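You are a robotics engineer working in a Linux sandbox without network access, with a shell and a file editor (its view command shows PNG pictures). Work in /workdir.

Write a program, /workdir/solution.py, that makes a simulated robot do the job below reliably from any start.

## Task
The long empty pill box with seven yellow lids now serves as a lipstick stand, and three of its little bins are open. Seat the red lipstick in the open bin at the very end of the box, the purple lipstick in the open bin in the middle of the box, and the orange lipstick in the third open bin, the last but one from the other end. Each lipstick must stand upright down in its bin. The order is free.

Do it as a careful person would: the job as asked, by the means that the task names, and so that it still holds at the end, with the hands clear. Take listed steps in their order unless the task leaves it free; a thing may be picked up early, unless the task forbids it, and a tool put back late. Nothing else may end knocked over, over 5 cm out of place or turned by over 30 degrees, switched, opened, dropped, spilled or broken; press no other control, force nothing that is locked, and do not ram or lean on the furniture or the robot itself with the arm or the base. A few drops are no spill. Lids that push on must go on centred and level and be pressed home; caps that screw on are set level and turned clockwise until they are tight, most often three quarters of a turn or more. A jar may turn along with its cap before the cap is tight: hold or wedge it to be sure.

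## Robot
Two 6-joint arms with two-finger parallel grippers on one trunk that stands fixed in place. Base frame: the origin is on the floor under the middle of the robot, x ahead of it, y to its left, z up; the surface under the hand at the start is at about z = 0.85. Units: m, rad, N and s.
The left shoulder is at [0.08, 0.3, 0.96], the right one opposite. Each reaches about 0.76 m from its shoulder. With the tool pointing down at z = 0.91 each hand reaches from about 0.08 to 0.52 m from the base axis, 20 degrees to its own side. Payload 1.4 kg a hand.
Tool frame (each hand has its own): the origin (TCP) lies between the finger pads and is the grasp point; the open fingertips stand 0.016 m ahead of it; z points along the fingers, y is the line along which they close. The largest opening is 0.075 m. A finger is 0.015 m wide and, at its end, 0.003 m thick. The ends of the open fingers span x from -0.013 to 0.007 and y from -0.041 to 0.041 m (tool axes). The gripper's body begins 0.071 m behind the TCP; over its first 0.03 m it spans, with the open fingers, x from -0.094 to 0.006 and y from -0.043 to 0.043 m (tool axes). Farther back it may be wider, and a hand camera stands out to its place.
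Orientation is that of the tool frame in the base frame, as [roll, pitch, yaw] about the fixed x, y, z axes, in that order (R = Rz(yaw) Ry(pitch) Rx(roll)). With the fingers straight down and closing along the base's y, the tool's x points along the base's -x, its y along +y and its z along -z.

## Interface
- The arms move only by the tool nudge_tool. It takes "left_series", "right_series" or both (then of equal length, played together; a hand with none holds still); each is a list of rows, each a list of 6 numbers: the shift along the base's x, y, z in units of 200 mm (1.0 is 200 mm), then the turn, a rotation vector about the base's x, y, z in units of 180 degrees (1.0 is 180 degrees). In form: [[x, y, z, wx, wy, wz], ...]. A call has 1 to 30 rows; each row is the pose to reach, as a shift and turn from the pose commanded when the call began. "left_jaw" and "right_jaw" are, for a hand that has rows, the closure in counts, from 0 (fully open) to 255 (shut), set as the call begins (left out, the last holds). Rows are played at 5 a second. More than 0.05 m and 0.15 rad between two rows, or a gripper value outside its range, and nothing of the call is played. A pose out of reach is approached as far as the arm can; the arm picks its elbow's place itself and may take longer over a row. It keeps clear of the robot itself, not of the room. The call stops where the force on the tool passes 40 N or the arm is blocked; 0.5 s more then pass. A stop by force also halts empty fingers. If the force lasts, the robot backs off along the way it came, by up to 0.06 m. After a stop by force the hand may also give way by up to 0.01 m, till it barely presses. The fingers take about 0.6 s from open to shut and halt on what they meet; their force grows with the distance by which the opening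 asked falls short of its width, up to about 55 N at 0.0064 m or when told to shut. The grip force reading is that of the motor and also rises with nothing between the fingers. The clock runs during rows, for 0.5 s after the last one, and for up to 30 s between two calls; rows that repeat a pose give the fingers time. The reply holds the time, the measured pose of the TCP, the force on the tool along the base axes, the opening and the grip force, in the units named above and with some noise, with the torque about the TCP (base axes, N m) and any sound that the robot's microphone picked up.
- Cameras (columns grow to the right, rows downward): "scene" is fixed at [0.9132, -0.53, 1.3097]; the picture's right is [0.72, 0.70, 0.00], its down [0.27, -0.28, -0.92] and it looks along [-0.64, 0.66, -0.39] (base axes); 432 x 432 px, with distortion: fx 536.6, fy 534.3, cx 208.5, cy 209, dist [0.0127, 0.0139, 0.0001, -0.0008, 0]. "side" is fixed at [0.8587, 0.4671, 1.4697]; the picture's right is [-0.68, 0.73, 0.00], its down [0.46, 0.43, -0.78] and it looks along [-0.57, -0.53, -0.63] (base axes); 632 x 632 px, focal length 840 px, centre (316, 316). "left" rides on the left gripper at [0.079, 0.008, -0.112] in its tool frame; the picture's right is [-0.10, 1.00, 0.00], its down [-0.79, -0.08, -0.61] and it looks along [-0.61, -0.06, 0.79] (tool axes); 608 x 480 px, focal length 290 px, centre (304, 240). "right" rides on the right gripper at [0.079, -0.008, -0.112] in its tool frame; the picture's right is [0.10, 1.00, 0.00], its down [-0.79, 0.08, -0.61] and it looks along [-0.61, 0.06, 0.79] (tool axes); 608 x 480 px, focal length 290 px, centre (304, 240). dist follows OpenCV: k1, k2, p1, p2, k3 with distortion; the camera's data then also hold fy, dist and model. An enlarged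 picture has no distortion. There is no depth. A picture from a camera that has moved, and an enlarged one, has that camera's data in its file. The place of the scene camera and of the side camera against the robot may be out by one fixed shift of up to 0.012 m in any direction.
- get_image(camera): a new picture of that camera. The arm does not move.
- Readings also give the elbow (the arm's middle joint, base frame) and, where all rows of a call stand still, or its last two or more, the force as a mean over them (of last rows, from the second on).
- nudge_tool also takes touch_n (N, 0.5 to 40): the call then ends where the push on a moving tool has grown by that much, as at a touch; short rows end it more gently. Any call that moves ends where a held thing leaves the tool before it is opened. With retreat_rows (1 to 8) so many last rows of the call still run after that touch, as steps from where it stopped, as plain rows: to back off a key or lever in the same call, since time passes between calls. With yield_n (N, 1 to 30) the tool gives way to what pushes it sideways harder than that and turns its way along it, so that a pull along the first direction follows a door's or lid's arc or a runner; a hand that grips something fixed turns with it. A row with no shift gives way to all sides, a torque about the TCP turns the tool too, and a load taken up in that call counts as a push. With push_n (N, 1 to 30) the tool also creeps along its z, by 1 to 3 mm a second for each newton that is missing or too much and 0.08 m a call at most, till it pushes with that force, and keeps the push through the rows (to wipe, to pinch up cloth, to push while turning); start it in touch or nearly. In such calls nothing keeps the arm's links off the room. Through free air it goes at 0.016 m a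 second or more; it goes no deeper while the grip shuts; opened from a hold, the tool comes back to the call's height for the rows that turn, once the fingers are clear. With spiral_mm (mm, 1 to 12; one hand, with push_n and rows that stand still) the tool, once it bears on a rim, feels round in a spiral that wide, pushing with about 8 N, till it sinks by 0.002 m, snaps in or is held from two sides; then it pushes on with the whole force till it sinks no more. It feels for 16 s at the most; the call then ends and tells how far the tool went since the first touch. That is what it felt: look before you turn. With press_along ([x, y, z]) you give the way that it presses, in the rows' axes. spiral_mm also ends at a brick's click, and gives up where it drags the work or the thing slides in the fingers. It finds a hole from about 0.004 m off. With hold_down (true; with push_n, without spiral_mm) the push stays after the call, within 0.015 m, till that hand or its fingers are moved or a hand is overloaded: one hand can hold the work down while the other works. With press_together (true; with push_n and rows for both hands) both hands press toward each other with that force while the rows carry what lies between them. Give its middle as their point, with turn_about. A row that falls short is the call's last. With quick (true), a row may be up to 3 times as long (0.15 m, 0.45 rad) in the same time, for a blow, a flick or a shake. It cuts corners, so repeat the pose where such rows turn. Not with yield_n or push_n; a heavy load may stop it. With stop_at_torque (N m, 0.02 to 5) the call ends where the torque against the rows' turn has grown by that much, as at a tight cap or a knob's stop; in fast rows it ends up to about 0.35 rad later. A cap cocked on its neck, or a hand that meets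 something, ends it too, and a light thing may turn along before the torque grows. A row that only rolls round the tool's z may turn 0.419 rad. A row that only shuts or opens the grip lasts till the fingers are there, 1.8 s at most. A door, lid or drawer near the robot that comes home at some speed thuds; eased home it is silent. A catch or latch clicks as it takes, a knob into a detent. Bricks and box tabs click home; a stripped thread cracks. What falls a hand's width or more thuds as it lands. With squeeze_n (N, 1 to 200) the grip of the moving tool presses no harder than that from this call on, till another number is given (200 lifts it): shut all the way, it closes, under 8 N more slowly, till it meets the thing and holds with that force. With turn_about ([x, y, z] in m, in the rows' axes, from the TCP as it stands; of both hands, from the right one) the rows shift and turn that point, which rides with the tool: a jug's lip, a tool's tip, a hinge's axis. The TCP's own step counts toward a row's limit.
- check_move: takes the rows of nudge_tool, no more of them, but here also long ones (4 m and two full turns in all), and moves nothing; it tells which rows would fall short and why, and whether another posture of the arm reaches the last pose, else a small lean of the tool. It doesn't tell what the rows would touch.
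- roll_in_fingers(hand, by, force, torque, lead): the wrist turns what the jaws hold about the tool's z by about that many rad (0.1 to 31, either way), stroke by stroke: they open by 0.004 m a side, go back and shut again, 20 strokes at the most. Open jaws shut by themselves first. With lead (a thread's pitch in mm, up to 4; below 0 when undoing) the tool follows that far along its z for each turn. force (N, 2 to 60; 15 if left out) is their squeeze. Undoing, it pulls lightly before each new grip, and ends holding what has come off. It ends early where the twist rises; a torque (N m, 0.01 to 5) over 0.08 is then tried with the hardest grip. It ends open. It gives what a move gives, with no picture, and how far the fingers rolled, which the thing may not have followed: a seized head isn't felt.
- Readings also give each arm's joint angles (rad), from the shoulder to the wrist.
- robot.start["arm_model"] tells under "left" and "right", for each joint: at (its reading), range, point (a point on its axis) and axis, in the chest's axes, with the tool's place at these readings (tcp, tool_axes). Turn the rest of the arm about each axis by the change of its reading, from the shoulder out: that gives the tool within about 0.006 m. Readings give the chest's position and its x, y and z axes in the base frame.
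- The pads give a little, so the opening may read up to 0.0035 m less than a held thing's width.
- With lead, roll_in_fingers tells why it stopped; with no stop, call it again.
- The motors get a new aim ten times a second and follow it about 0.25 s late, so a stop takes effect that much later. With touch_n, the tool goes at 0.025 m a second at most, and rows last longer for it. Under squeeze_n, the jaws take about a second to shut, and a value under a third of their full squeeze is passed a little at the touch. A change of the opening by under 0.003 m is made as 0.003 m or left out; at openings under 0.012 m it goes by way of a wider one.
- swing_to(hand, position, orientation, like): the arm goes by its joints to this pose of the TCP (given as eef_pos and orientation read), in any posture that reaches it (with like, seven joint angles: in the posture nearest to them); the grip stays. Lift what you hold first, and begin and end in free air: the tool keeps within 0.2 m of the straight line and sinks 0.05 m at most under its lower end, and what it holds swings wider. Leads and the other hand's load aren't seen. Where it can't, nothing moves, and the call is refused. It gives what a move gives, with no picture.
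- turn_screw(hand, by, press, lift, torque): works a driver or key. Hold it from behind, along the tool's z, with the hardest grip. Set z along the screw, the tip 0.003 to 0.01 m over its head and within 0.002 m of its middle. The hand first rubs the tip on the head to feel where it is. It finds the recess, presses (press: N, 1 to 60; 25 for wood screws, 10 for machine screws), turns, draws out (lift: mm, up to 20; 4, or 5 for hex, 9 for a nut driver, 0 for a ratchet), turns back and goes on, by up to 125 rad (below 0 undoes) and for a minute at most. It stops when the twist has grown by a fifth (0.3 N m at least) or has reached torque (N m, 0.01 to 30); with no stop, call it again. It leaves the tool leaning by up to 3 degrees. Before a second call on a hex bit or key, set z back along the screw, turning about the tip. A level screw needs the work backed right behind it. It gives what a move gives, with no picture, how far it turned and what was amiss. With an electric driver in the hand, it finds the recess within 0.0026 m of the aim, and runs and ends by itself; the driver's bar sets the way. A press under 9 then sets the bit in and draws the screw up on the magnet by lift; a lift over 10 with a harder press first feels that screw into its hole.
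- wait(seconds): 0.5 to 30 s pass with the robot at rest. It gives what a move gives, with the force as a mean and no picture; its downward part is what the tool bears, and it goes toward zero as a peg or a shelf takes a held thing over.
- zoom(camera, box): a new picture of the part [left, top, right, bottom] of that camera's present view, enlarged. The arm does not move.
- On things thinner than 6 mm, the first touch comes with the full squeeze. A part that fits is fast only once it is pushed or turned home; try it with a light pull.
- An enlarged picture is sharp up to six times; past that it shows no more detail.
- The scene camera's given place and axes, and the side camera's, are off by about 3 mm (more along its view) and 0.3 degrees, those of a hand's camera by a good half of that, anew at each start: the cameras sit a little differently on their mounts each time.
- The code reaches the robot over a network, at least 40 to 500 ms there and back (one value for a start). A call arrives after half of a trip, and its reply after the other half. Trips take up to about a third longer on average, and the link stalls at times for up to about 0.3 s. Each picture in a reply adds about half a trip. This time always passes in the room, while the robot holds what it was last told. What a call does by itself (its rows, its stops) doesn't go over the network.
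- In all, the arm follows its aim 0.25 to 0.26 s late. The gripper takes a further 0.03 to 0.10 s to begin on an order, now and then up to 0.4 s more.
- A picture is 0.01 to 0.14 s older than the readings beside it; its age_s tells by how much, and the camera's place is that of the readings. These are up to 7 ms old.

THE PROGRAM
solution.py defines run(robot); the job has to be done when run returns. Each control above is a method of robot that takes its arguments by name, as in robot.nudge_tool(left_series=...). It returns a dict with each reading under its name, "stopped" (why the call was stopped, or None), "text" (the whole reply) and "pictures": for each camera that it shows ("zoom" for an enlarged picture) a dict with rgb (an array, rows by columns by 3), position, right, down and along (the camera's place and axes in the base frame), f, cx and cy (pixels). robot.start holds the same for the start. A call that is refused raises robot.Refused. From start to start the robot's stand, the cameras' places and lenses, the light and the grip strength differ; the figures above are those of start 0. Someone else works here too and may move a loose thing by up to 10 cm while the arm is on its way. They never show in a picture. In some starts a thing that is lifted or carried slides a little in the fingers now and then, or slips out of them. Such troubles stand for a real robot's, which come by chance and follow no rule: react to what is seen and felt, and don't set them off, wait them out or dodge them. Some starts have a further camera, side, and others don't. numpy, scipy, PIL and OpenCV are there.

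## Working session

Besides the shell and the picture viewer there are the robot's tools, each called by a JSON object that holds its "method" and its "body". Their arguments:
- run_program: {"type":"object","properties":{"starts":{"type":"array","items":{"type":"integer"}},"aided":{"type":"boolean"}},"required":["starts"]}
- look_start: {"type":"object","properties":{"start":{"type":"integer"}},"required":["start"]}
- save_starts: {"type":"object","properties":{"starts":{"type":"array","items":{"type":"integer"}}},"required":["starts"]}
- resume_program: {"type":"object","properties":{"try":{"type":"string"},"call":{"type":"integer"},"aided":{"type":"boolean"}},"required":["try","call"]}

Start 0 reads:
time: 0.0
left_eef_pos: [0.3953, 0.3027, 0.8873]
left_orientation: [3.134, -0.009, 3.141]
left_force: [0.2, -0.3, -0.3]
left_wrist_torque: [0.02, 0.0, -0.01]
left_opening: 0.075
left_grasp_force: 0.0
left_joint angles: [-0.003, 0.466, 0.0, 1.62, 1.065, 1.578, -0.003]
left_elbow: [0.1989, 0.3011, 1.1961]
right_eef_pos: [0.397, -0.3033, 0.8844]
right_orientation: [-3.133, 0.0, 3.14]
right_force: [-0.1, -0.4, -0.2]
right_wrist_torque: [-0.03, 0.0, -0.02]
right_opening: 0.075
right_grasp_force: 0.0
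right_joint angles: [-0.005, 0.468, 0.0, 1.628, 1.045, 1.58, -0.005]
right_elbow: [0.199, -0.3009, 1.1962]
chest position: [-0.0, 0.0001, 0.96]
chest axes: [[1.0, 0.0, 0.0], [0.0, 1.0, 0.0], [0.0, 0.0, 1.0]]
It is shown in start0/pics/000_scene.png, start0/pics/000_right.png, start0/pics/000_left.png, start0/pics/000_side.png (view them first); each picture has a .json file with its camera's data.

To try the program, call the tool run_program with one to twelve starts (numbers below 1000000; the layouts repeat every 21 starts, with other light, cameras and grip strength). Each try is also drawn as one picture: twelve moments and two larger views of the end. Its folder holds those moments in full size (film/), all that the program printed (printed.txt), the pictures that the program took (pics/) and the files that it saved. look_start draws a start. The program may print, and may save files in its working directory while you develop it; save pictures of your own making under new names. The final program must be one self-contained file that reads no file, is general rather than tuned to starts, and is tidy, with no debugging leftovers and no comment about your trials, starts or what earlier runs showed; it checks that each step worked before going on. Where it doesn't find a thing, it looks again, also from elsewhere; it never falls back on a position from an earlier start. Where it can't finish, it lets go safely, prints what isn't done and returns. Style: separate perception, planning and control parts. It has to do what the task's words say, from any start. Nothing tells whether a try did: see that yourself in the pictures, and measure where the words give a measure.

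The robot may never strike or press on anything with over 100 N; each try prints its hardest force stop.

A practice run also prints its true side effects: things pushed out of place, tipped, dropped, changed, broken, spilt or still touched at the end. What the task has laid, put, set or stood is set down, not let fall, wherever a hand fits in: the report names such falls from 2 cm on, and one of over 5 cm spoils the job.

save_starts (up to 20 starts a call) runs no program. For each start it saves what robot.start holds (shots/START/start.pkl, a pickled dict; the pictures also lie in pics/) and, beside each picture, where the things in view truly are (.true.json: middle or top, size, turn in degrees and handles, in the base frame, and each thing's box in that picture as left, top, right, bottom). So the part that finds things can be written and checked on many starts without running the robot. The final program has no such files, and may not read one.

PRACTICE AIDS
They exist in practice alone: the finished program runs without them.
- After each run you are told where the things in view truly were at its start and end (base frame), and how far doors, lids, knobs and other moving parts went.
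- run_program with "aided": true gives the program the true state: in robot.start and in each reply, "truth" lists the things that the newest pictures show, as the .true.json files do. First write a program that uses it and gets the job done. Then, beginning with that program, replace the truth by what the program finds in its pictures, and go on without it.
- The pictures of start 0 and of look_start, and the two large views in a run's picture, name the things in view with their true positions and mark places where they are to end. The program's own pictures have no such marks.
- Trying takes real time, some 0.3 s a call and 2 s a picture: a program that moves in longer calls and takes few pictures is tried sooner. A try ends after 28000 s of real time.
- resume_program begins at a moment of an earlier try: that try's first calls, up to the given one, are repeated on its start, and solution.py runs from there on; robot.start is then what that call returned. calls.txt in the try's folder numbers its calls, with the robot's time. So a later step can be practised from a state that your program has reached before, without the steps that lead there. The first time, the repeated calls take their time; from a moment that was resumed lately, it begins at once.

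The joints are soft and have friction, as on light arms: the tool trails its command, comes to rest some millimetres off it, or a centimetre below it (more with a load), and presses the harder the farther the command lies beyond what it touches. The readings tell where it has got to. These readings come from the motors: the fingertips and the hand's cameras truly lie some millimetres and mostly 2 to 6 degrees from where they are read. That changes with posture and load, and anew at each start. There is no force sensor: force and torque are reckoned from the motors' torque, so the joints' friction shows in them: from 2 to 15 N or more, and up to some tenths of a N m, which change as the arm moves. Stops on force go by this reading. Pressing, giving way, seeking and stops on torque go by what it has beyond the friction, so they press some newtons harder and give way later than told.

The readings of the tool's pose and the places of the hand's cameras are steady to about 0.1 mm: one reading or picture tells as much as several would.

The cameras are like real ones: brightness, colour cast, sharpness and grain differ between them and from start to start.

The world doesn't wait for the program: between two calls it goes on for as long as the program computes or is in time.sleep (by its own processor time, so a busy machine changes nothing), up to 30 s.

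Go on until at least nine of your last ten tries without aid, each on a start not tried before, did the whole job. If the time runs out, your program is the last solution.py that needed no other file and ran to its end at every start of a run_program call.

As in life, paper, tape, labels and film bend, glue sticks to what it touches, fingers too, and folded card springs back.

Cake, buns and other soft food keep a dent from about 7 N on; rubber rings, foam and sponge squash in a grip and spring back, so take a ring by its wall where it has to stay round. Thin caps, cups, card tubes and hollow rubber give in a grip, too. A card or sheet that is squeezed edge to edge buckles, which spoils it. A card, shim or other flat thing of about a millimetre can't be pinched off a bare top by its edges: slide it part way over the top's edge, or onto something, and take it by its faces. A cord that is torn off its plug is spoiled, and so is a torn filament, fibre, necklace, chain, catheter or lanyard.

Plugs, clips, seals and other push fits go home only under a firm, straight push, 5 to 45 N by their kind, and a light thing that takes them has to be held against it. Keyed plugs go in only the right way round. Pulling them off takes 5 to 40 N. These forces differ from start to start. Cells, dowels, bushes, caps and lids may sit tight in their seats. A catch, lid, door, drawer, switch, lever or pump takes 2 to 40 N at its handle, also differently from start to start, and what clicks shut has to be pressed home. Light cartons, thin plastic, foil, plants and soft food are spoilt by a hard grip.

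```bash
cd /workdir; ls -laR . | head -60; cat start0/pics/*.json; nproc; free -g; python3 -c "import cv2, scipy, numpy, sys; print(cv2.__version__, scipy.__version__, numpy.__version__, sys.version)"
```

```text
.:
total 16
drwxr-xr-x  4 agent agent 4096 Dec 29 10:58 .
drwxr-xr-x 22 root  root  4096 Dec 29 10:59 ..
drwxr-xr-x  2 agent agent 4096 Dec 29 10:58 pics
drwxr-xr-x  3 agent agent 4096 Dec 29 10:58 start0

./pics:
total 8
drwxr-xr-x 2 agent agent 4096 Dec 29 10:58 .
drwxr-xr-x 4 agent agent 4096 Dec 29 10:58 ..

./start0:
total 12
drwxr-xr-x 3 agent agent 4096 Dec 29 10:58 .
drwxr-xr-x 4 agent agent 4096 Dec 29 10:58 ..
drwxr-xr-x 2 agent agent 4096 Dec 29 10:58 pics

./start0/pics:
total 1760
drwxr-xr-x 2 agent agent   4096 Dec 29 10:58 .
drwxr-xr-x 3 agent agent   4096 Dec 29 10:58 ..
-rw-r--r-- 1 agent agent    199 Jan  1  1970 000_left.json
-rw-r--r-- 1 agent agent 411623 Jan  1  1970 000_left.png
-rw-r--r-- 1 agent agent    200 Jan  1  1970 000_right.json
-rw-r--r-- 1 agent agent 437579 Jan  1  1970 000_right.png
-rw-r--r-- 1 agent agent    272 Jan  1  1970 000_scene.json
-rw-r--r-- 1 agent agent 317514 Jan  1  1970 000_scene.png
-rw-r--r-- 1 agent agent    198 Jan  1  1970 000_side.json
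-rw-r--r-- 1 agent agent 606197 Jan  1  1970 000_side.png
{"position": [0.3175, 0.3097, 1.0016], "right": [0.0956, 0.9954, 0.0059], "down": [0.7921, -0.0797, 0.6052], "along": [0.6028, -0.0532, -0.7961], "f": 290.4, "cx": 304.0, "cy": 240.0, "age_s": 0.024}{"position": [0.3178, -0.3108, 0.9975], "right": [-0.0984, 0.9951, -0.0077], "down": [0.7864, 0.0825, 0.6121], "along": [0.6098, 0.0541, -0.7907], "f": 290.4, "cx": 304.0, "cy": 240.0, "age_s": 0.029}{"position": [0.9132, -0.53, 1.3097], "right": [0.7162, 0.6979, 0.0], "down": [0.2713, -0.2784, -0.9213], "along": [-0.643, 0.6599, -0.3888], "f": 536.6, "cx": 208.5, "cy": 209.0, "fy": 534.3, "dist": [0.0127, 0.0139, 0.0001, -0.0008, 0], "model": "radial", "age_s": 0.03}{"position": [0.8587, 0.4671, 1.4697], "right": [-0.6832, 0.7303, 0.0], "down": [0.4567, 0.4273, -0.7803], "along": [-0.5698, -0.5331, -0.6254], "f": 840.1, "cx": 316.0, "cy": 316.0, "age_s": 0.024}2
               total        used        free      shared  buff/cache   available
Mem:               3           0           3           0           0           3
Swap:              0           0           0
4.12.0 1.16.1 2.3.5 3.13.15 (main, Aug  5 2026, 12:25:43) [GCC 15.3.0]
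```

View /workdir/start0/pics/000_scene.png

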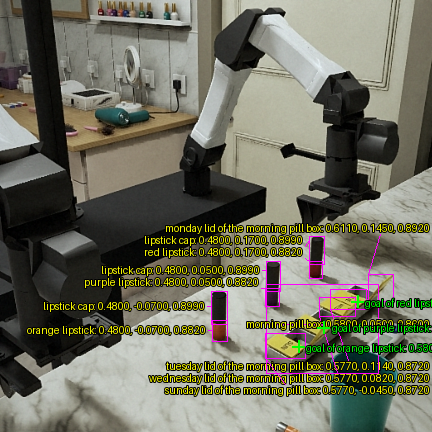

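View /workdir/start0/pics/000_right.png

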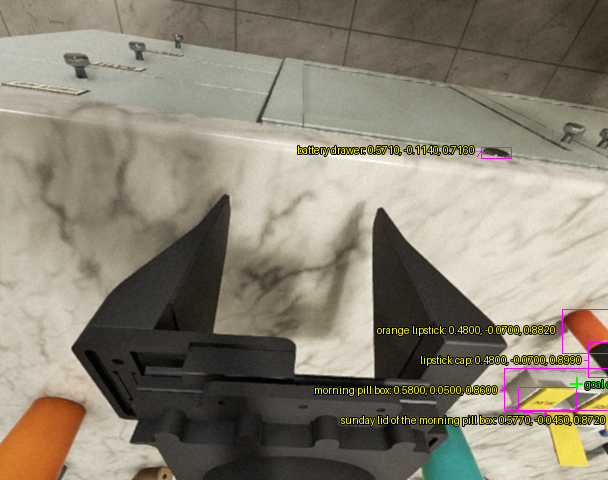

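View /workdir/start0/pics/000_left.png

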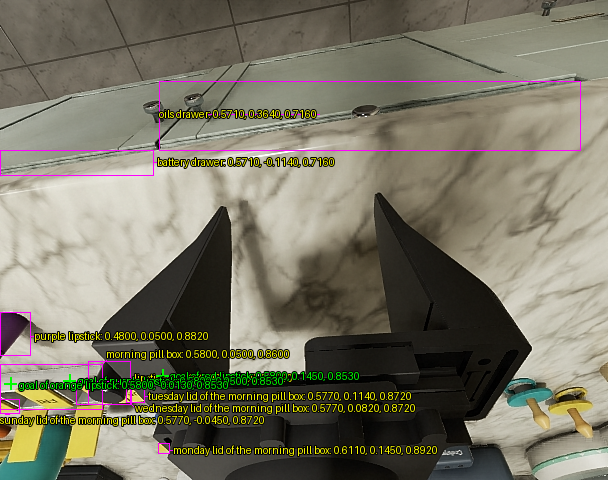

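View /workdir/start0/pics/000_side.png

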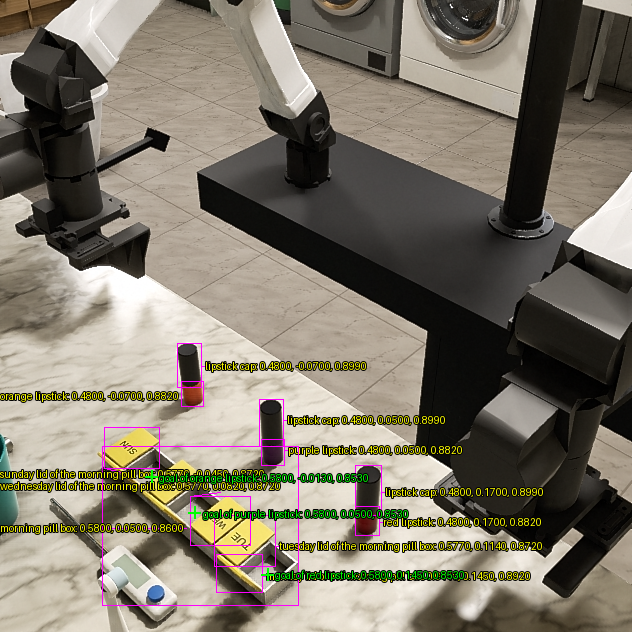

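{"method": "save_starts", "body": {"starts": [0,1,2,3,4,5,6,7,8,9,10,11,12,13,14,15,16,17,18,19]}}

```text
shots/0: start.pkl, pics/000_scene.true.json, pics/000_right.true.json, pics/000_left.true.json, pics/000_side.true.json
shots/1: start.pkl, pics/000_scene.true.json, pics/000_right.true.json, pics/000_left.true.json, pics/000_side.true.json
shots/2: start.pkl, pics/000_scene.true.json, pics/000_right.true.json, pics/000_left.true.json, pics/000_side.true.json
shots/3: start.pkl, pics/000_scene.true.json, pics/000_right.true.json, pics/000_left.true.json, pics/000_side.true.json
shots/4: start.pkl, pics/000_scene.true.json, pics/000_right.true.json, pics/000_left.true.json, pics/000_side.true.json
shots/5: start.pkl, pics/000_scene.true.json, pics/000_right.true.json, pics/000_left.true.json, pics/000_side.true.json
shots/6: start.pkl, pics/000_scene.true.json, pics/000_right.true.json, pics/000_left.true.json, pics/000_side.true.json
shots/7: start.pkl, pics/000_scene.true.json, pics/000_right.true.json, pics/000_left.true.json, pics/000_side.true.json
shots/8: start.pkl, pics/000_scene.true.json, pics/000_right.true.json, pics/000_left.true.json, pics/000_side.true.json
shots/9: start.pkl, pics/000_scene.true.json, pics/000_right.true.json, pics/000_left.true.json, pics/000_side.true.json
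shots/10: start.pkl, pics/000_scene.true.json, pics/000_right.true.json, pics/000_left.true.json, pics/000_side.true.json
shots/11: start.pkl, pics/000_scene.true.json, pics/000_right.true.json, pics/000_left.true.json, pics/000_side.true.json
shots/12: start.pkl, pics/000_scene.true.json, pics/000_right.true.json, pics/000_left.true.json, pics/000_side.true.json
shots/13: start.pkl, pics/000_scene.true.json, pics/000_right.true.json, pics/000_left.true.json, pics/000_side.true.json
shots/14: start.pkl, pics/000_scene.true.json, pics/000_right.true.json, pics/000_left.true.json, pics/000_side.true.json
shots/15: start.pkl, pics/000_scene.true.json, pics/000_right.true.json, pics/000_left.true.json, pics/000_side.true.json
shots/16: start.pkl, pics/000_scene.true.json, pics/000_right.true.json, pics/000_left.true.json, pics/000_side.true.json
shots/17: start.pkl, pics/000_scene.true.json, pics/000_right.true.json, pics/000_left.true.json, pics/000_side.true.json
shots/18: start.pkl, pics/000_scene.true.json, pics/000_right.true.json, pics/000_left.true.json, pics/000_side.true.json
shots/19: start.pkl, pics/000_scene.true.json, pics/000_right.true.json, pics/000_left.true.json, pics/000_side.true.json
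```

```bash
cd /workdir; ls shots/0 shots/0/pics; cat shots/0/pics/000_side.true.json; echo; python3 -c "
import pickle
s=pickle.load(open('shots/0/start.pkl','rb'))
for k,v in s.items():
    if k=='pictures':
        for c,p in v.items(): print(c,{a:(b if a!='rgb' else b.shape) for a,b in p.items()})
    else: print(k,repr(v))
"
```

```text
shots/0:
pics
start.pkl

shots/0/pics:
000_left.json
000_left.png
000_left.true.json
000_right.json
000_right.png
000_right.true.json
000_scene.json
000_scene.png
000_scene.true.json
000_side.json
000_side.png
000_side.true.json
{"time_s": 0.0, "things": [{"name": "red lipstick", "centre": [0.48, 0.17, 0.882], "size": [0.021, 0.021, 0.064], "yaw": -90.0, "tilt": 0, "foot_top_z": [0.85, 0.914], "box": [355, 506, 379, 535]}, {"name": "monday cell of the morning pill box", "top": [0.58, 0.145, 0.853], "size": [0.029, 0.036], "yaw": -90.0}, {"name": "purple lipstick", "centre": [0.48, 0.05, 0.882], "size": [0.021, 0.021, 0.064], "yaw": -90.0, "tilt": 0, "foot_top_z": [0.85, 0.914], "box": [261, 439, 284, 465]}, {"name": "thursday cell of the morning pill box", "top": [0.58, 0.05, 0.853], "size": [0.029, 0.036], "yaw": -90.0}, {"name": "orange lipstick", "centre": [0.48, -0.07, 0.882], "size": [0.021, 0.021, 0.064], "yaw": -90.0, "tilt": 0, "foot_top_z": [0.85, 0.914], "box": [181, 381, 203, 406]}, {"name": "saturday cell of the morning pill box", "top": [0.58, -0.013, 0.853], "size": [0.029, 0.036], "yaw": -90.0}, {"name": "lipstick cap", "centre": [0.48, 0.17, 0.899], "size": [0.021, 0.021, 0.042], "yaw": -90.0, "tilt": 0, "foot_top_z": [0.878, 0.92], "box": [355, 465, 381, 515]}, {"name": "lipstick cap", "centre": [0.48, -0.07, 0.899], "size": [0.021, 0.021, 0.042], "yaw": -90.0, "tilt": 0, "foot_top_z": [0.878, 0.92], "box": [177, 343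, 201, 387]}, {"name": "oils drawer", "centre": [0.571, 0.364, 0.716], "handles": [[0.403, 0.364, 0.72]], "moves": "slides", "axis": [-1.0, 0.0, 0.0], "now": 0.0, "shut_open": [0.0, 0.312]}, {"name": "tuesday lid of the morning pill box", "centre": [0.577, 0.114, 0.872], "handles": [[0.556, 0.114, 0.872]], "moves": "turns", "axis": [0.0, 1.0, 0.0], "pivot": [0.6, 0.114, 0.871], "now": -0.0, "shut_open": [0.0, 115.0], "box": [214, 515, 275, 566]}, {"name": "monday lid of the morning pill box", "centre": [0.611, 0.145, 0.892], "handles": [[0.62, 0.145, 0.91]], "moves": "turns", "axis": [0.0, 1.0, 0.0], "pivot": [0.6, 0.145, 0.871], "now": 115.0, "shut_open": [0.0, 115.0], "box": [216, 554, 262, 592]}, {"name": "lipstick cap", "centre": [0.48, 0.05, 0.899], "size": [0.021, 0.021, 0.042], "yaw": -90.0, "tilt": 0, "foot_top_z": [0.878, 0.92], "box": [259, 399, 283, 446]}, {"name": "wednesday lid of the morning pill box", "centre": [0.577, 0.082, 0.872], "handles": [[0.556, 0.082, 0.872]], "moves": "turns", "axis": [0.0, 1.0, 0.0], "pivot": [0.6, 0.082, 0.871], "now": -0.0, "shut_open": [0.0, 115.0], "box": [190, 496, 250, 545]}, {"name": "battery drawer", "centre": [0.571, -0.114, 0.716], "handles": [[0.403, -0.114, 0.72]], "moves": "slides", "axis": [-1.0, 0.0, 0.0], "now": 0.0, "shut_open": [0.0, 0.312]}, {"name": "morning pill box", "centre": [0.58, 0.05, 0.86], "size": [0.224, 0.04, 0.02], "yaw": -90.0, "tilt": 0, "foot_top_z": [0.85, 0.87], "box": [102, 446, 298, 605]}, {"name": "sunday lid of the morning pill box", "centre": [0.577, -0.045, 0.872], "handles": [[0.556, -0.045, 0.872]], "moves": "turns", "axis": [0.0, 1.0, 0.0], "pivot": [0.6, -0.045, 0.871], "now": -0.0, "shut_open": [0.0, 115.0], "box": [104, 427, 159, 468]}]}
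stopped None
text 'time: 0.0\nleft_eef_pos: [0.3953, 0.3027, 0.8873]\nleft_orientation: [3.134, -0.009, 3.141]\nleft_force: [0.2, -0.3, -0.3]\nleft_wrist_torque: [0.02, 0.0, -0.01]\nleft_opening: 0.075\nleft_grasp_force: 0.0\nleft_joint angles: [-0.003, 0.466, 0.0, 1.62, 1.065, 1.578, -0.003]\nleft_elbow: [0.1989, 0.3011, 1.1961]\nright_eef_pos: [0.397, -0.3033, 0.8844]\nright_orientation: [-3.133, 0.0, 3.14]\nright_force: [-0.1, -0.4, -0.2]\nright_wrist_torque: [-0.03, 0.0, -0.02]\nright_opening: 0.075\nright_grasp_force: 0.0\nright_joint angles: [-0.005, 0.468, 0.0, 1.628, 1.045, 1.58, -0.005]\nright_elbow: [0.199, -0.3009, 1.1962]\nchest position: [-0.0, 0.0001, 0.96]\nchest axes: [[1.0, 0.0, 0.0], [0.0, 1.0, 0.0], [0.0, 0.0, 1.0]]'
time 0.0
left_eef_pos [0.3953, 0.3027, 0.8873]
left_orientation [3.134, -0.009, 3.141]
left_force [0.2, -0.3, -0.3]
left_wrist_torque [0.02, 0.0, -0.01]
left_opening 0.075
left_grasp_force 0.0
left_joint angles [-0.003, 0.466, 0.0, 1.62, 1.065, 1.578, -0.003]
left_elbow [0.1989, 0.3011, 1.1961]
right_eef_pos [0.397, -0.3033, 0.8844]
right_orientation [-3.133, 0.0, 3.14]
right_force [-0.1, -0.4, -0.2]
right_wrist_torque [-0.03, 0.0, -0.02]
right_opening 0.075
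right_grasp_force 0.0
right_joint angles [-0.005, 0.468, 0.0, 1.628, 1.045, 1.58, -0.005]
right_elbow [0.199, -0.3009, 1.1962]
chest position [-0.0, 0.0001, 0.96]
chest axes [[1.0, 0.0, 0.0], [0.0, 1.0, 0.0], [0.0, 0.0, 1.0]]
scene {'position': array([ 0.9132, -0.53  ,  1.3097]), 'right': array([0.7162, 0.6979, 0.    ]), 'down': array([ 0.2713, -0.2784, -0.9213]), 'along': array([-0.643 ,  0.6599, -0.3888]), 'f': 536.6, 'cx': 208.5, 'cy': 209.0, 'fy': 534.3, 'dist': array([ 0.0127,  0.0139,  0.0001, -0.0008,  0.    ]), 'model': 'radial', 'age_s': 0.03, 'rgb': (432, 432, 3)}
right {'position': array([ 0.3178, -0.3108,  0.9975]), 'right': array([-0.0984,  0.9951, -0.0077]), 'down': array([0.7864, 0.0825, 0.6121]), 'along': array([ 0.6098,  0.0541, -0.7907]), 'f': 290.4, 'cx': 304.0, 'cy': 240.0, 'age_s': 0.029, 'rgb': (480, 608, 3)}
left {'position': array([0.3175, 0.3097, 1.0016]), 'right': array([0.0956, 0.9954, 0.0059]), 'down': array([ 0.7921, -0.0797,  0.6052]), 'along': array([ 0.6028, -0.0532, -0.7961]), 'f': 290.4, 'cx': 304.0, 'cy': 240.0, 'age_s': 0.024, 'rgb': (480, 608, 3)}
side {'position': array([0.8587, 0.4671, 1.4697]), 'right': array([-0.6832,  0.7303,  0.    ]), 'down': array([ 0.4567,  0.4273, -0.7803]), 'along': array([-0.5698, -0.5331, -0.6254]), 'f': 840.1, 'cx': 316.0, 'cy': 316.0, 'age_s': 0.024, 'rgb': (632, 632, 3)}
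arm_model {'left': {'at': [-0.00384, 0.46583, 0.0, 1.62019, 1.06448, 1.5776, -0.00384], 'range': [[-2.58309, 3.01942], [-1.53589, 2.05949], [0.0, 0.0], [0.03491, 3.05433], [-1.53589, 1.53589], [0.03491, 3.10669], [-2.05949, 2.05949]], 'point': [[0.06, 0.3, -0.0409], [0.08, 0.3001, 0.0], [0.08, 0.3001, 0.0], [0.1986, 0.3005, 0.2359], [0.4413, 0.3015, 0.1673], [0.4802, 0.3016, 0.093], [0.4404, 0.3017, 0.058]], 'axis': [[0.0, 0.0, -1.0], [-0.0039, 1.0, 0.0], [0.0, 0.0, 0.0], [-0.0039, 1.0, 0.0], [-0.0039, 1.0, 0.0], [1.0, 0.0039, -0.009], [0.009, -0.0067, 0.9999]], 'slides': [False, False, False, False, False, False, False], 'tcp': [0.3952, 0.3026, -0.0726], 'tool_axes': [[-1.0, -0.0001, 0.009], [-0.0001, 1.0, 0.0067], [-0.009, 0.0067, -0.9999]]}, 'right': {'at': [-0.00559, 0.46792, 0.0, 1.62822, 1.04563, 1.57865, -0.00436], 'range': [[-2.58309, 3.01942], [-1.53589, 2.05949], [0.0, 0.0], [0.03491, 3.05433], [-1.53589, 1.53589], [0.03491, 3.10669], [-2.05949, 2.05949]], 'point': [[0.06, -0.3, -0.0409], [0.08, -0.3001, 0.0], [0.08, -0.3001, 0.0], [0.1991, -0.3008, 0.2356], [0.4411, -0.3021, 0.1646], [0.4806, -0.3024, 0.0906], [0.4411, -0.3024, 0.0553]], 'axis': [[0.0, 0.0, 1.0], [0.0056, 1.0, 0.0], [0.0, 0.0, 0.0], [0.0056, 1.0, 0.0], [0.0056, 1.0, 0.0], [-1.0, 0.0056, 0.0003], [-0.0003, -0.0079, -1.0]], 'slides': [False, False, False, False, False, False, False], 'tcp': [0.3971, -0.3034, -0.0757], 'tool_axes': [[-1.0, 0.0012, 0.0003], [0.0012, 1.0, -0.0079], [-0.0003, -0.0079, -1.0]]}}
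```

{"method": "save_starts", "body": {"starts": [20,21,22,23,24,25,26,27,28,29,30,31,32,33,34,35,36,37,38,39]}}

```text
shots/20: start.pkl, pics/000_scene.true.json, pics/000_right.true.json, pics/000_left.true.json, pics/000_side.true.json
shots/21: start.pkl, pics/000_scene.true.json, pics/000_right.true.json, pics/000_left.true.json, pics/000_side.true.json
shots/22: start.pkl, pics/000_scene.true.json, pics/000_right.true.json, pics/000_left.true.json, pics/000_side.true.json
shots/23: start.pkl, pics/000_scene.true.json, pics/000_right.true.json, pics/000_left.true.json, pics/000_side.true.json
shots/24: start.pkl, pics/000_scene.true.json, pics/000_right.true.json, pics/000_left.true.json, pics/000_side.true.json
shots/25: start.pkl, pics/000_scene.true.json, pics/000_right.true.json, pics/000_left.true.json, pics/000_side.true.json
shots/26: start.pkl, pics/000_scene.true.json, pics/000_right.true.json, pics/000_left.true.json, pics/000_side.true.json
shots/27: start.pkl, pics/000_scene.true.json, pics/000_right.true.json, pics/000_left.true.json, pics/000_side.true.json
shots/28: start.pkl, pics/000_scene.true.json, pics/000_right.true.json, pics/000_left.true.json, pics/000_side.true.json
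shots/29: start.pkl, pics/000_scene.true.json, pics/000_right.true.json, pics/000_left.true.json, pics/000_side.true.json
shots/30: start.pkl, pics/000_scene.true.json, pics/000_right.true.json, pics/000_left.true.json, pics/000_side.true.json
shots/31: start.pkl, pics/000_scene.true.json, pics/000_right.true.json, pics/000_left.true.json, pics/000_side.true.json
shots/32: start.pkl, pics/000_scene.true.json, pics/000_right.true.json, pics/000_left.true.json, pics/000_side.true.json
shots/33: start.pkl, pics/000_scene.true.json, pics/000_right.true.json, pics/000_left.true.json, pics/000_side.true.json
shots/34: start.pkl, pics/000_scene.true.json, pics/000_right.true.json, pics/000_left.true.json, pics/000_side.true.json
shots/35: start.pkl, pics/000_scene.true.json, pics/000_right.true.json, pics/000_left.true.json, pics/000_side.true.json
shots/36: start.pkl, pics/000_scene.true.json, pics/000_right.true.json, pics/000_left.true.json, pics/000_side.true.json
shots/37: start.pkl, pics/000_scene.true.json, pics/000_right.true.json, pics/000_left.true.json, pics/000_side.true.json
shots/38: start.pkl, pics/000_scene.true.json, pics/000_right.true.json, pics/000_left.true.json, pics/000_side.true.json
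shots/39: start.pkl, pics/000_scene.true.json, pics/000_right.true.json, pics/000_left.true.json, pics/000_side.true.json
```

```bash
cd /workdir; mkdir -p dev view; cat > dev/common.py <<'E'
import pickle, json, glob, numpy as np, cv2
def load(n): return pickle.load(open(f'/workdir/shots/{n}/start.pkl','rb'))
def truth(n):
    out={}
    for f in glob.glob(f'/workdir/shots/{n}/pics/*.true.json'):
        for t in json.load(open(f))['things']:
            k=t['name']
            if k=='lipstick cap': k+=str(t['centre'])
            out[k]=t
    return out
def save(name,rgb): cv2.imwrite(f'/workdir/view/{name}.png',np.ascontiguousarray(rgb[:,:,::-1]))
def montage(ims,cols,size=None):
    if size: ims=[cv2.resize(i,size,interpolation=cv2.INTER_AREA) for i in ims]
    while len(ims)%cols: ims.append(np.zeros_like(ims[0]))
    return np.vstack([np.hstack(ims[i:i+cols]) for i in range(0,len(ims),cols)])
E
cd dev; python3 -c "
from common import *
for n in range(40):
    s=load(n);t=truth(n)
    f=lambda k: (t[k].get('centre') or t[k].get('top')) if k in t else None
    print(n,list(s['pictures']),s['left_eef_pos'],np.round(s['pictures']['scene']['position'],2), round(s['pictures']['scene']['f']),s['pictures']['scene']['rgb'].shape[:2], s['pictures']['left']['f'], s['pictures']['left']['rgb'].shape[:2])
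    print('    R',f('red lipstick'),'P',f('purple lipstick'),'O',f('orange lipstick'),'box',f('morning pill box'),t.get('morning pill box',{}).get('yaw'),t.get('morning pill box',{}).get('size'), t['red lipstick']['size'] if 'red lipstick' in t else None)
"
```

```text
0 ['scene', 'right', 'left', 'side'] [0.3953, 0.3027, 0.8873] [ 0.91 -0.53  1.31] 537 (432, 432) 290.4 (480, 608)
    R [0.48, 0.17, 0.882] P [0.48, 0.05, 0.882] O [0.48, -0.07, 0.882] box [0.58, 0.05, 0.86] -90.0 [0.224, 0.04, 0.02] [0.021, 0.021, 0.064]
1 ['scene', 'right', 'left', 'side'] [0.3942, 0.3028, 0.8885] [ 0.78 -0.64  1.34] 595 (432, 432) 290.4 (480, 608)
    R [0.53, 0.12, 0.882] P [0.53, 0.0, 0.882] O [0.53, -0.12, 0.882] box None None None [0.021, 0.021, 0.064]
2 ['scene', 'right', 'left', 'side'] [0.3972, 0.3018, 0.885] [ 0.7  -0.65  1.34] 595 (432, 432) 290.4 (480, 608)
    R [0.48, 0.12, 0.882] P [0.48, 0.0, 0.882] O [0.48, -0.12, 0.882] box None None None [0.021, 0.021, 0.064]
3 ['scene', 'right', 'left', 'side'] [0.3987, 0.3032, 0.8852] [0.93 0.98 1.25] 595 (432, 432) 290.4 (480, 608)
    R [0.48, 0.17, 0.882] P [0.48, 0.05, 0.882] O [0.48, -0.07, 0.882] box None None None [0.021, 0.021, 0.064]
4 ['scene', 'right', 'left', 'side'] [0.3975, 0.2995, 0.8849] [0.81 0.69 1.14] 595 (432, 432) 290.4 (480, 608)
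    R [0.53, 0.12, 0.882] P [0.53, 0.0, 0.882] O [0.53, -0.12, 0.882] box None None None [0.021, 0.021, 0.064]
5 ['scene', 'right', 'left', 'side'] [0.3964, 0.3026, 0.8853] [0.77 0.66 1.24] 595 (432, 432) 290.4 (480, 608)
    R [0.48, 0.12, 0.882] P [0.48, 0.0, 0.882] O [0.48, -0.12, 0.882] box None None None [0.021, 0.021, 0.064]
6 ['scene', 'right', 'left', 'side'] [0.3998, 0.2994, 0.8861] [ 0.87 -0.6   1.21] 595 (432, 432) 290.4 (480, 608)
    R [0.48, 0.17, 0.882] P [0.48, 0.05, 0.882] O [0.48, -0.07, 0.882] box [0.58, 0.05, 0.86] -90.0 [0.224, 0.04, 0.02] [0.021, 0.021, 0.064]
7 ['scene', 'right', 'left', 'side'] [0.3987, 0.2976, 0.885] [ 0.91 -0.94  1.48] 595 (432, 432) 290.4 (480, 608)
    R [0.53, 0.12, 0.882] P [0.53, 0.0, 0.882] O [0.53, -0.12, 0.882] box None None None [0.021, 0.021, 0.064]
8 ['scene', 'right', 'left', 'side'] [0.3956, 0.2981, 0.889] [0.85 0.59 1.27] 595 (432, 432) 290.4 (480, 608)
    R [0.48, 0.12, 0.882] P [0.48, 0.0, 0.882] O [0.48, -0.12, 0.882] box None None None [0.021, 0.021, 0.064]
9 ['scene', 'right', 'left', 'side'] [0.3973, 0.2998, 0.8854] [0.83 1.01 1.28] 595 (432, 432) 290.4 (480, 608)
    R [0.48, 0.17, 0.882] P [0.48, 0.05, 0.882] O [0.48, -0.07, 0.882] box None None None [0.021, 0.021, 0.064]
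10 ['scene', 'right', 'left', 'side'] [0.3972, 0.2986, 0.8853] [ 0.85 -0.65  1.23] 595 (432, 432) 290.4 (480, 608)
    R [0.53, 0.12, 0.882] P [0.53, 0.0, 0.882] O [0.53, -0.12, 0.882] box None None None [0.021, 0.021, 0.064]
11 ['scene', 'right', 'left', 'side'] [0.3942, 0.2995, 0.8901] [ 0.91 -0.56  1.24] 595 (432, 432) 290.4 (480, 608)
    R [0.48, 0.12, 0.882] P [0.48, 0.0, 0.882] O [0.48, -0.12, 0.882] box None None None [0.021, 0.021, 0.064]
12 ['scene', 'right', 'left', 'side'] [0.3971, 0.2992, 0.8859] [0.77 0.66 1.23] 578 (432, 432) 290.4 (480, 608)
    R [0.48, 0.17, 0.882] P [0.48, 0.05, 0.882] O [0.48, -0.07, 0.882] box None None None [0.021, 0.021, 0.064]
13 ['scene', 'right', 'left', 'side'] [0.3991, 0.3033, 0.8851] [ 1.  -0.5  1.3] 532 (432, 432) 290.4 (480, 608)
    R [0.53, 0.12, 0.882] P [0.53, 0.0, 0.882] O [0.53, -0.12, 0.882] box None None None [0.021, 0.021, 0.064]
14 ['scene', 'right', 'left', 'side'] [0.3974, 0.2995, 0.8853] [0.88 0.92 1.47] 595 (432, 432) 290.4 (480, 608)
    R [0.48, 0.12, 0.882] P [0.48, 0.0, 0.882] O [0.48, -0.12, 0.882] box None None None [0.021, 0.021, 0.064]
15 ['scene', 'right', 'left', 'side'] [0.3976, 0.2978, 0.8854] [0.61 0.71 1.32] 595 (432, 432) 290.4 (480, 608)
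    R [0.53, 0.12, 0.882] P [0.53, 0.0, 0.882] O [0.53, -0.12, 0.882] box None None None [0.021, 0.021, 0.064]
16 ['scene', 'right', 'left', 'side'] [0.3983, 0.3001, 0.8856] [0.95 0.55 1.16] 572 (432, 432) 290.4 (480, 608)
    R [0.48, 0.12, 0.882] P [0.48, 0.0, 0.882] O [0.48, -0.12, 0.882] box None None None [0.021, 0.021, 0.064]
17 ['scene', 'right', 'left', 'side'] [0.3983, 0.2974, 0.8858] [0.8  0.67 1.22] 595 (432, 432) 290.4 (480, 608)
    R [0.53, 0.12, 0.882] P [0.53, 0.0, 0.882] O [0.53, -0.12, 0.882] box None None None [0.021, 0.021, 0.064]
18 ['scene', 'right', 'left', 'side'] [0.3993, 0.3013, 0.8858] [ 0.76 -0.69  1.14] 595 (432, 432) 290.4 (480, 608)
    R [0.48, 0.12, 0.882] P [0.48, 0.0, 0.882] O [0.48, -0.12, 0.882] box None None None [0.021, 0.021, 0.064]
19 ['scene', 'right', 'left', 'side'] [0.3967, 0.2998, 0.8856] [0.91 0.51 1.33] 595 (432, 432) 290.4 (480, 608)
    R [0.48, 0.12, 0.882] P [0.48, 0.0, 0.882] O [0.48, -0.12, 0.882] box None None None [0.021, 0.021, 0.064]
20 ['scene', 'right', 'left', 'side'] [0.3988, 0.2996, 0.8849] [0.78 0.65 1.25] 595 (432, 432) 290.4 (480, 608)
    R [0.48, 0.12, 0.882] P [0.48, 0.0, 0.882] O [0.48, -0.12, 0.882] box None None None [0.021, 0.021, 0.064]
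21 ['scene', 'right', 'left', 'side'] [0.396, 0.3019, 0.8878] [0.86 0.61 1.2 ] 574 (432, 432) 290.4 (480, 608)
    R [0.48, 0.17, 0.882] P [0.48, 0.05, 0.882] O [0.48, -0.07, 0.882] box None None None [0.021, 0.021, 0.064]
22 ['scene', 'right', 'left', 'side'] [0.3947, 0.3008, 0.8897] [ 1.01 -0.89  1.48] 595 (432, 432) 290.4 (480, 608)
    R [0.53, 0.12, 0.882] P [0.53, 0.0, 0.882] O [0.53, -0.12, 0.882] box None None None [0.021, 0.021, 0.064]
23 ['scene', 'right', 'left', 'side'] [0.3978, 0.3004, 0.8858] [ 0.93 -0.54  1.26] 595 (432, 432) 290.4 (480, 608)
    R [0.48, 0.12, 0.882] P [0.48, 0.0, 0.882] O [0.48, -0.12, 0.882] box None None None [0.021, 0.021, 0.064]
24 ['scene', 'right', 'left', 'side'] [0.3992, 0.3009, 0.8848] [0.88 0.56 1.31] 578 (432, 432) 290.4 (480, 608)
    R [0.48, 0.17, 0.882] P [0.48, 0.05, 0.882] O [0.48, -0.07, 0.882] box None None None [0.021, 0.021, 0.064]
25 ['scene', 'right', 'left', 'side'] [0.3977, 0.2974, 0.8851] [0.81 0.66 1.24] 595 (432, 432) 290.4 (480, 608)
    R [0.53, 0.12, 0.882] P [0.53, 0.0, 0.882] O [0.53, -0.12, 0.882] box None None None [0.021, 0.021, 0.064]
26 ['scene', 'right', 'left', 'side'] [0.3965, 0.3007, 0.8855] [ 0.77 -0.66  1.25] 595 (432, 432) 290.4 (480, 608)
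    R [0.48, 0.12, 0.882] P [0.48, 0.0, 0.882] O [0.48, -0.12, 0.882] box None None None [0.021, 0.021, 0.064]
27 ['scene', 'right', 'left', 'side'] [0.4, 0.3032, 0.886] [ 0.9  -0.55  1.3 ] 545 (432, 432) 290.4 (480, 608)
    R [0.48, 0.17, 0.882] P [0.48, 0.05, 0.882] O [0.48, -0.07, 0.882] box None None None [0.021, 0.021, 0.064]
28 ['scene', 'right', 'left', 'side'] [0.3985, 0.3, 0.8848] [0.75 0.69 1.26] 595 (432, 432) 290.4 (480, 608)
    R [0.53, 0.12, 0.882] P [0.53, 0.0, 0.882] O [0.53, -0.12, 0.882] box None None None [0.021, 0.021, 0.064]
29 ['scene', 'right', 'left', 'side'] [0.3946, 0.2978, 0.8892] [0.79 0.6  1.35] 595 (432, 432) 290.4 (480, 608)
    R [0.48, 0.12, 0.882] P [0.48, 0.0, 0.882] O [0.48, -0.12, 0.882] box None None None [0.021, 0.021, 0.064]
30 ['scene', 'right', 'left', 'side'] [0.3976, 0.2997, 0.885] [ 0.94 -0.51  1.3 ] 524 (432, 432) 290.4 (480, 608)
    R [0.48, 0.17, 0.882] P [0.48, 0.05, 0.882] O [0.48, -0.07, 0.882] box [0.58, 0.05, 0.86] -90.0 [0.224, 0.04, 0.02] [0.021, 0.021, 0.064]
31 ['scene', 'right', 'left', 'side'] [0.3968, 0.3012, 0.8845] [0.91 0.59 1.29] 595 (432, 432) 290.4 (480, 608)
    R [0.53, 0.12, 0.882] P [0.53, 0.0, 0.882] O [0.53, -0.12, 0.882] box None None None [0.021, 0.021, 0.064]
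32 ['scene', 'right', 'left', 'side'] [0.3933, 0.3023, 0.8889] [0.85 0.59 1.29] 595 (432, 432) 290.4 (480, 608)
    R [0.48, 0.12, 0.882] P [0.48, 0.0, 0.882] O [0.48, -0.12, 0.882] box None None None [0.021, 0.021, 0.064]
33 ['scene', 'right', 'left', 'side'] [0.3967, 0.3027, 0.8847] [ 0.83 -0.63  1.18] 595 (432, 432) 290.4 (480, 608)
    R [0.48, 0.17, 0.882] P [0.48, 0.05, 0.882] O [0.48, -0.07, 0.882] box None None None [0.021, 0.021, 0.064]
34 ['scene', 'right', 'left', 'side'] [0.3988, 0.2993, 0.8855] [0.95 0.59 1.19] 595 (432, 432) 290.4 (480, 608)
    R [0.53, 0.12, 0.882] P [0.53, 0.0, 0.882] O [0.53, -0.12, 0.882] box None None None [0.021, 0.021, 0.064]
35 ['scene', 'right', 'left', 'side'] [0.3979, 0.2975, 0.8852] [ 0.86 -0.59  1.26] 595 (432, 432) 290.4 (480, 608)
    R [0.48, 0.12, 0.882] P [0.48, 0.0, 0.882] O [0.48, -0.12, 0.882] box None None None [0.021, 0.021, 0.064]
36 ['scene', 'right', 'left', 'side'] [0.3978, 0.303, 0.8853] [ 0.84 -0.67  1.18] 579 (432, 432) 290.4 (480, 608)
    R [0.53, 0.12, 0.882] P [0.53, 0.0, 0.882] O [0.53, -0.12, 0.882] box None None None [0.021, 0.021, 0.064]
37 ['scene', 'right', 'left', 'side'] [0.3981, 0.2974, 0.8853] [0.85 0.59 1.28] 595 (432, 432) 290.4 (480, 608)
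    R [0.48, 0.12, 0.882] P [0.48, 0.0, 0.882] O [0.48, -0.12, 0.882] box None None None [0.021, 0.021, 0.064]
38 ['scene', 'right', 'left', 'side'] [0.3983, 0.3, 0.8851] [0.96 0.58 1.18] 556 (432, 432) 290.4 (480, 608)
    R [0.53, 0.12, 0.882] P [0.53, 0.0, 0.882] O [0.53, -0.12, 0.882] box None None None [0.021, 0.021, 0.064]
39 ['scene', 'right', 'left', 'side'] [0.3989, 0.2974, 0.8855] [0.95 0.54 1.15] 572 (432, 432) 290.4 (480, 608)
    R [0.48, 0.12, 0.882] P [0.48, 0.0, 0.882] O [0.48, -0.12, 0.882] box None None None [0.021, 0.021, 0.064]
```

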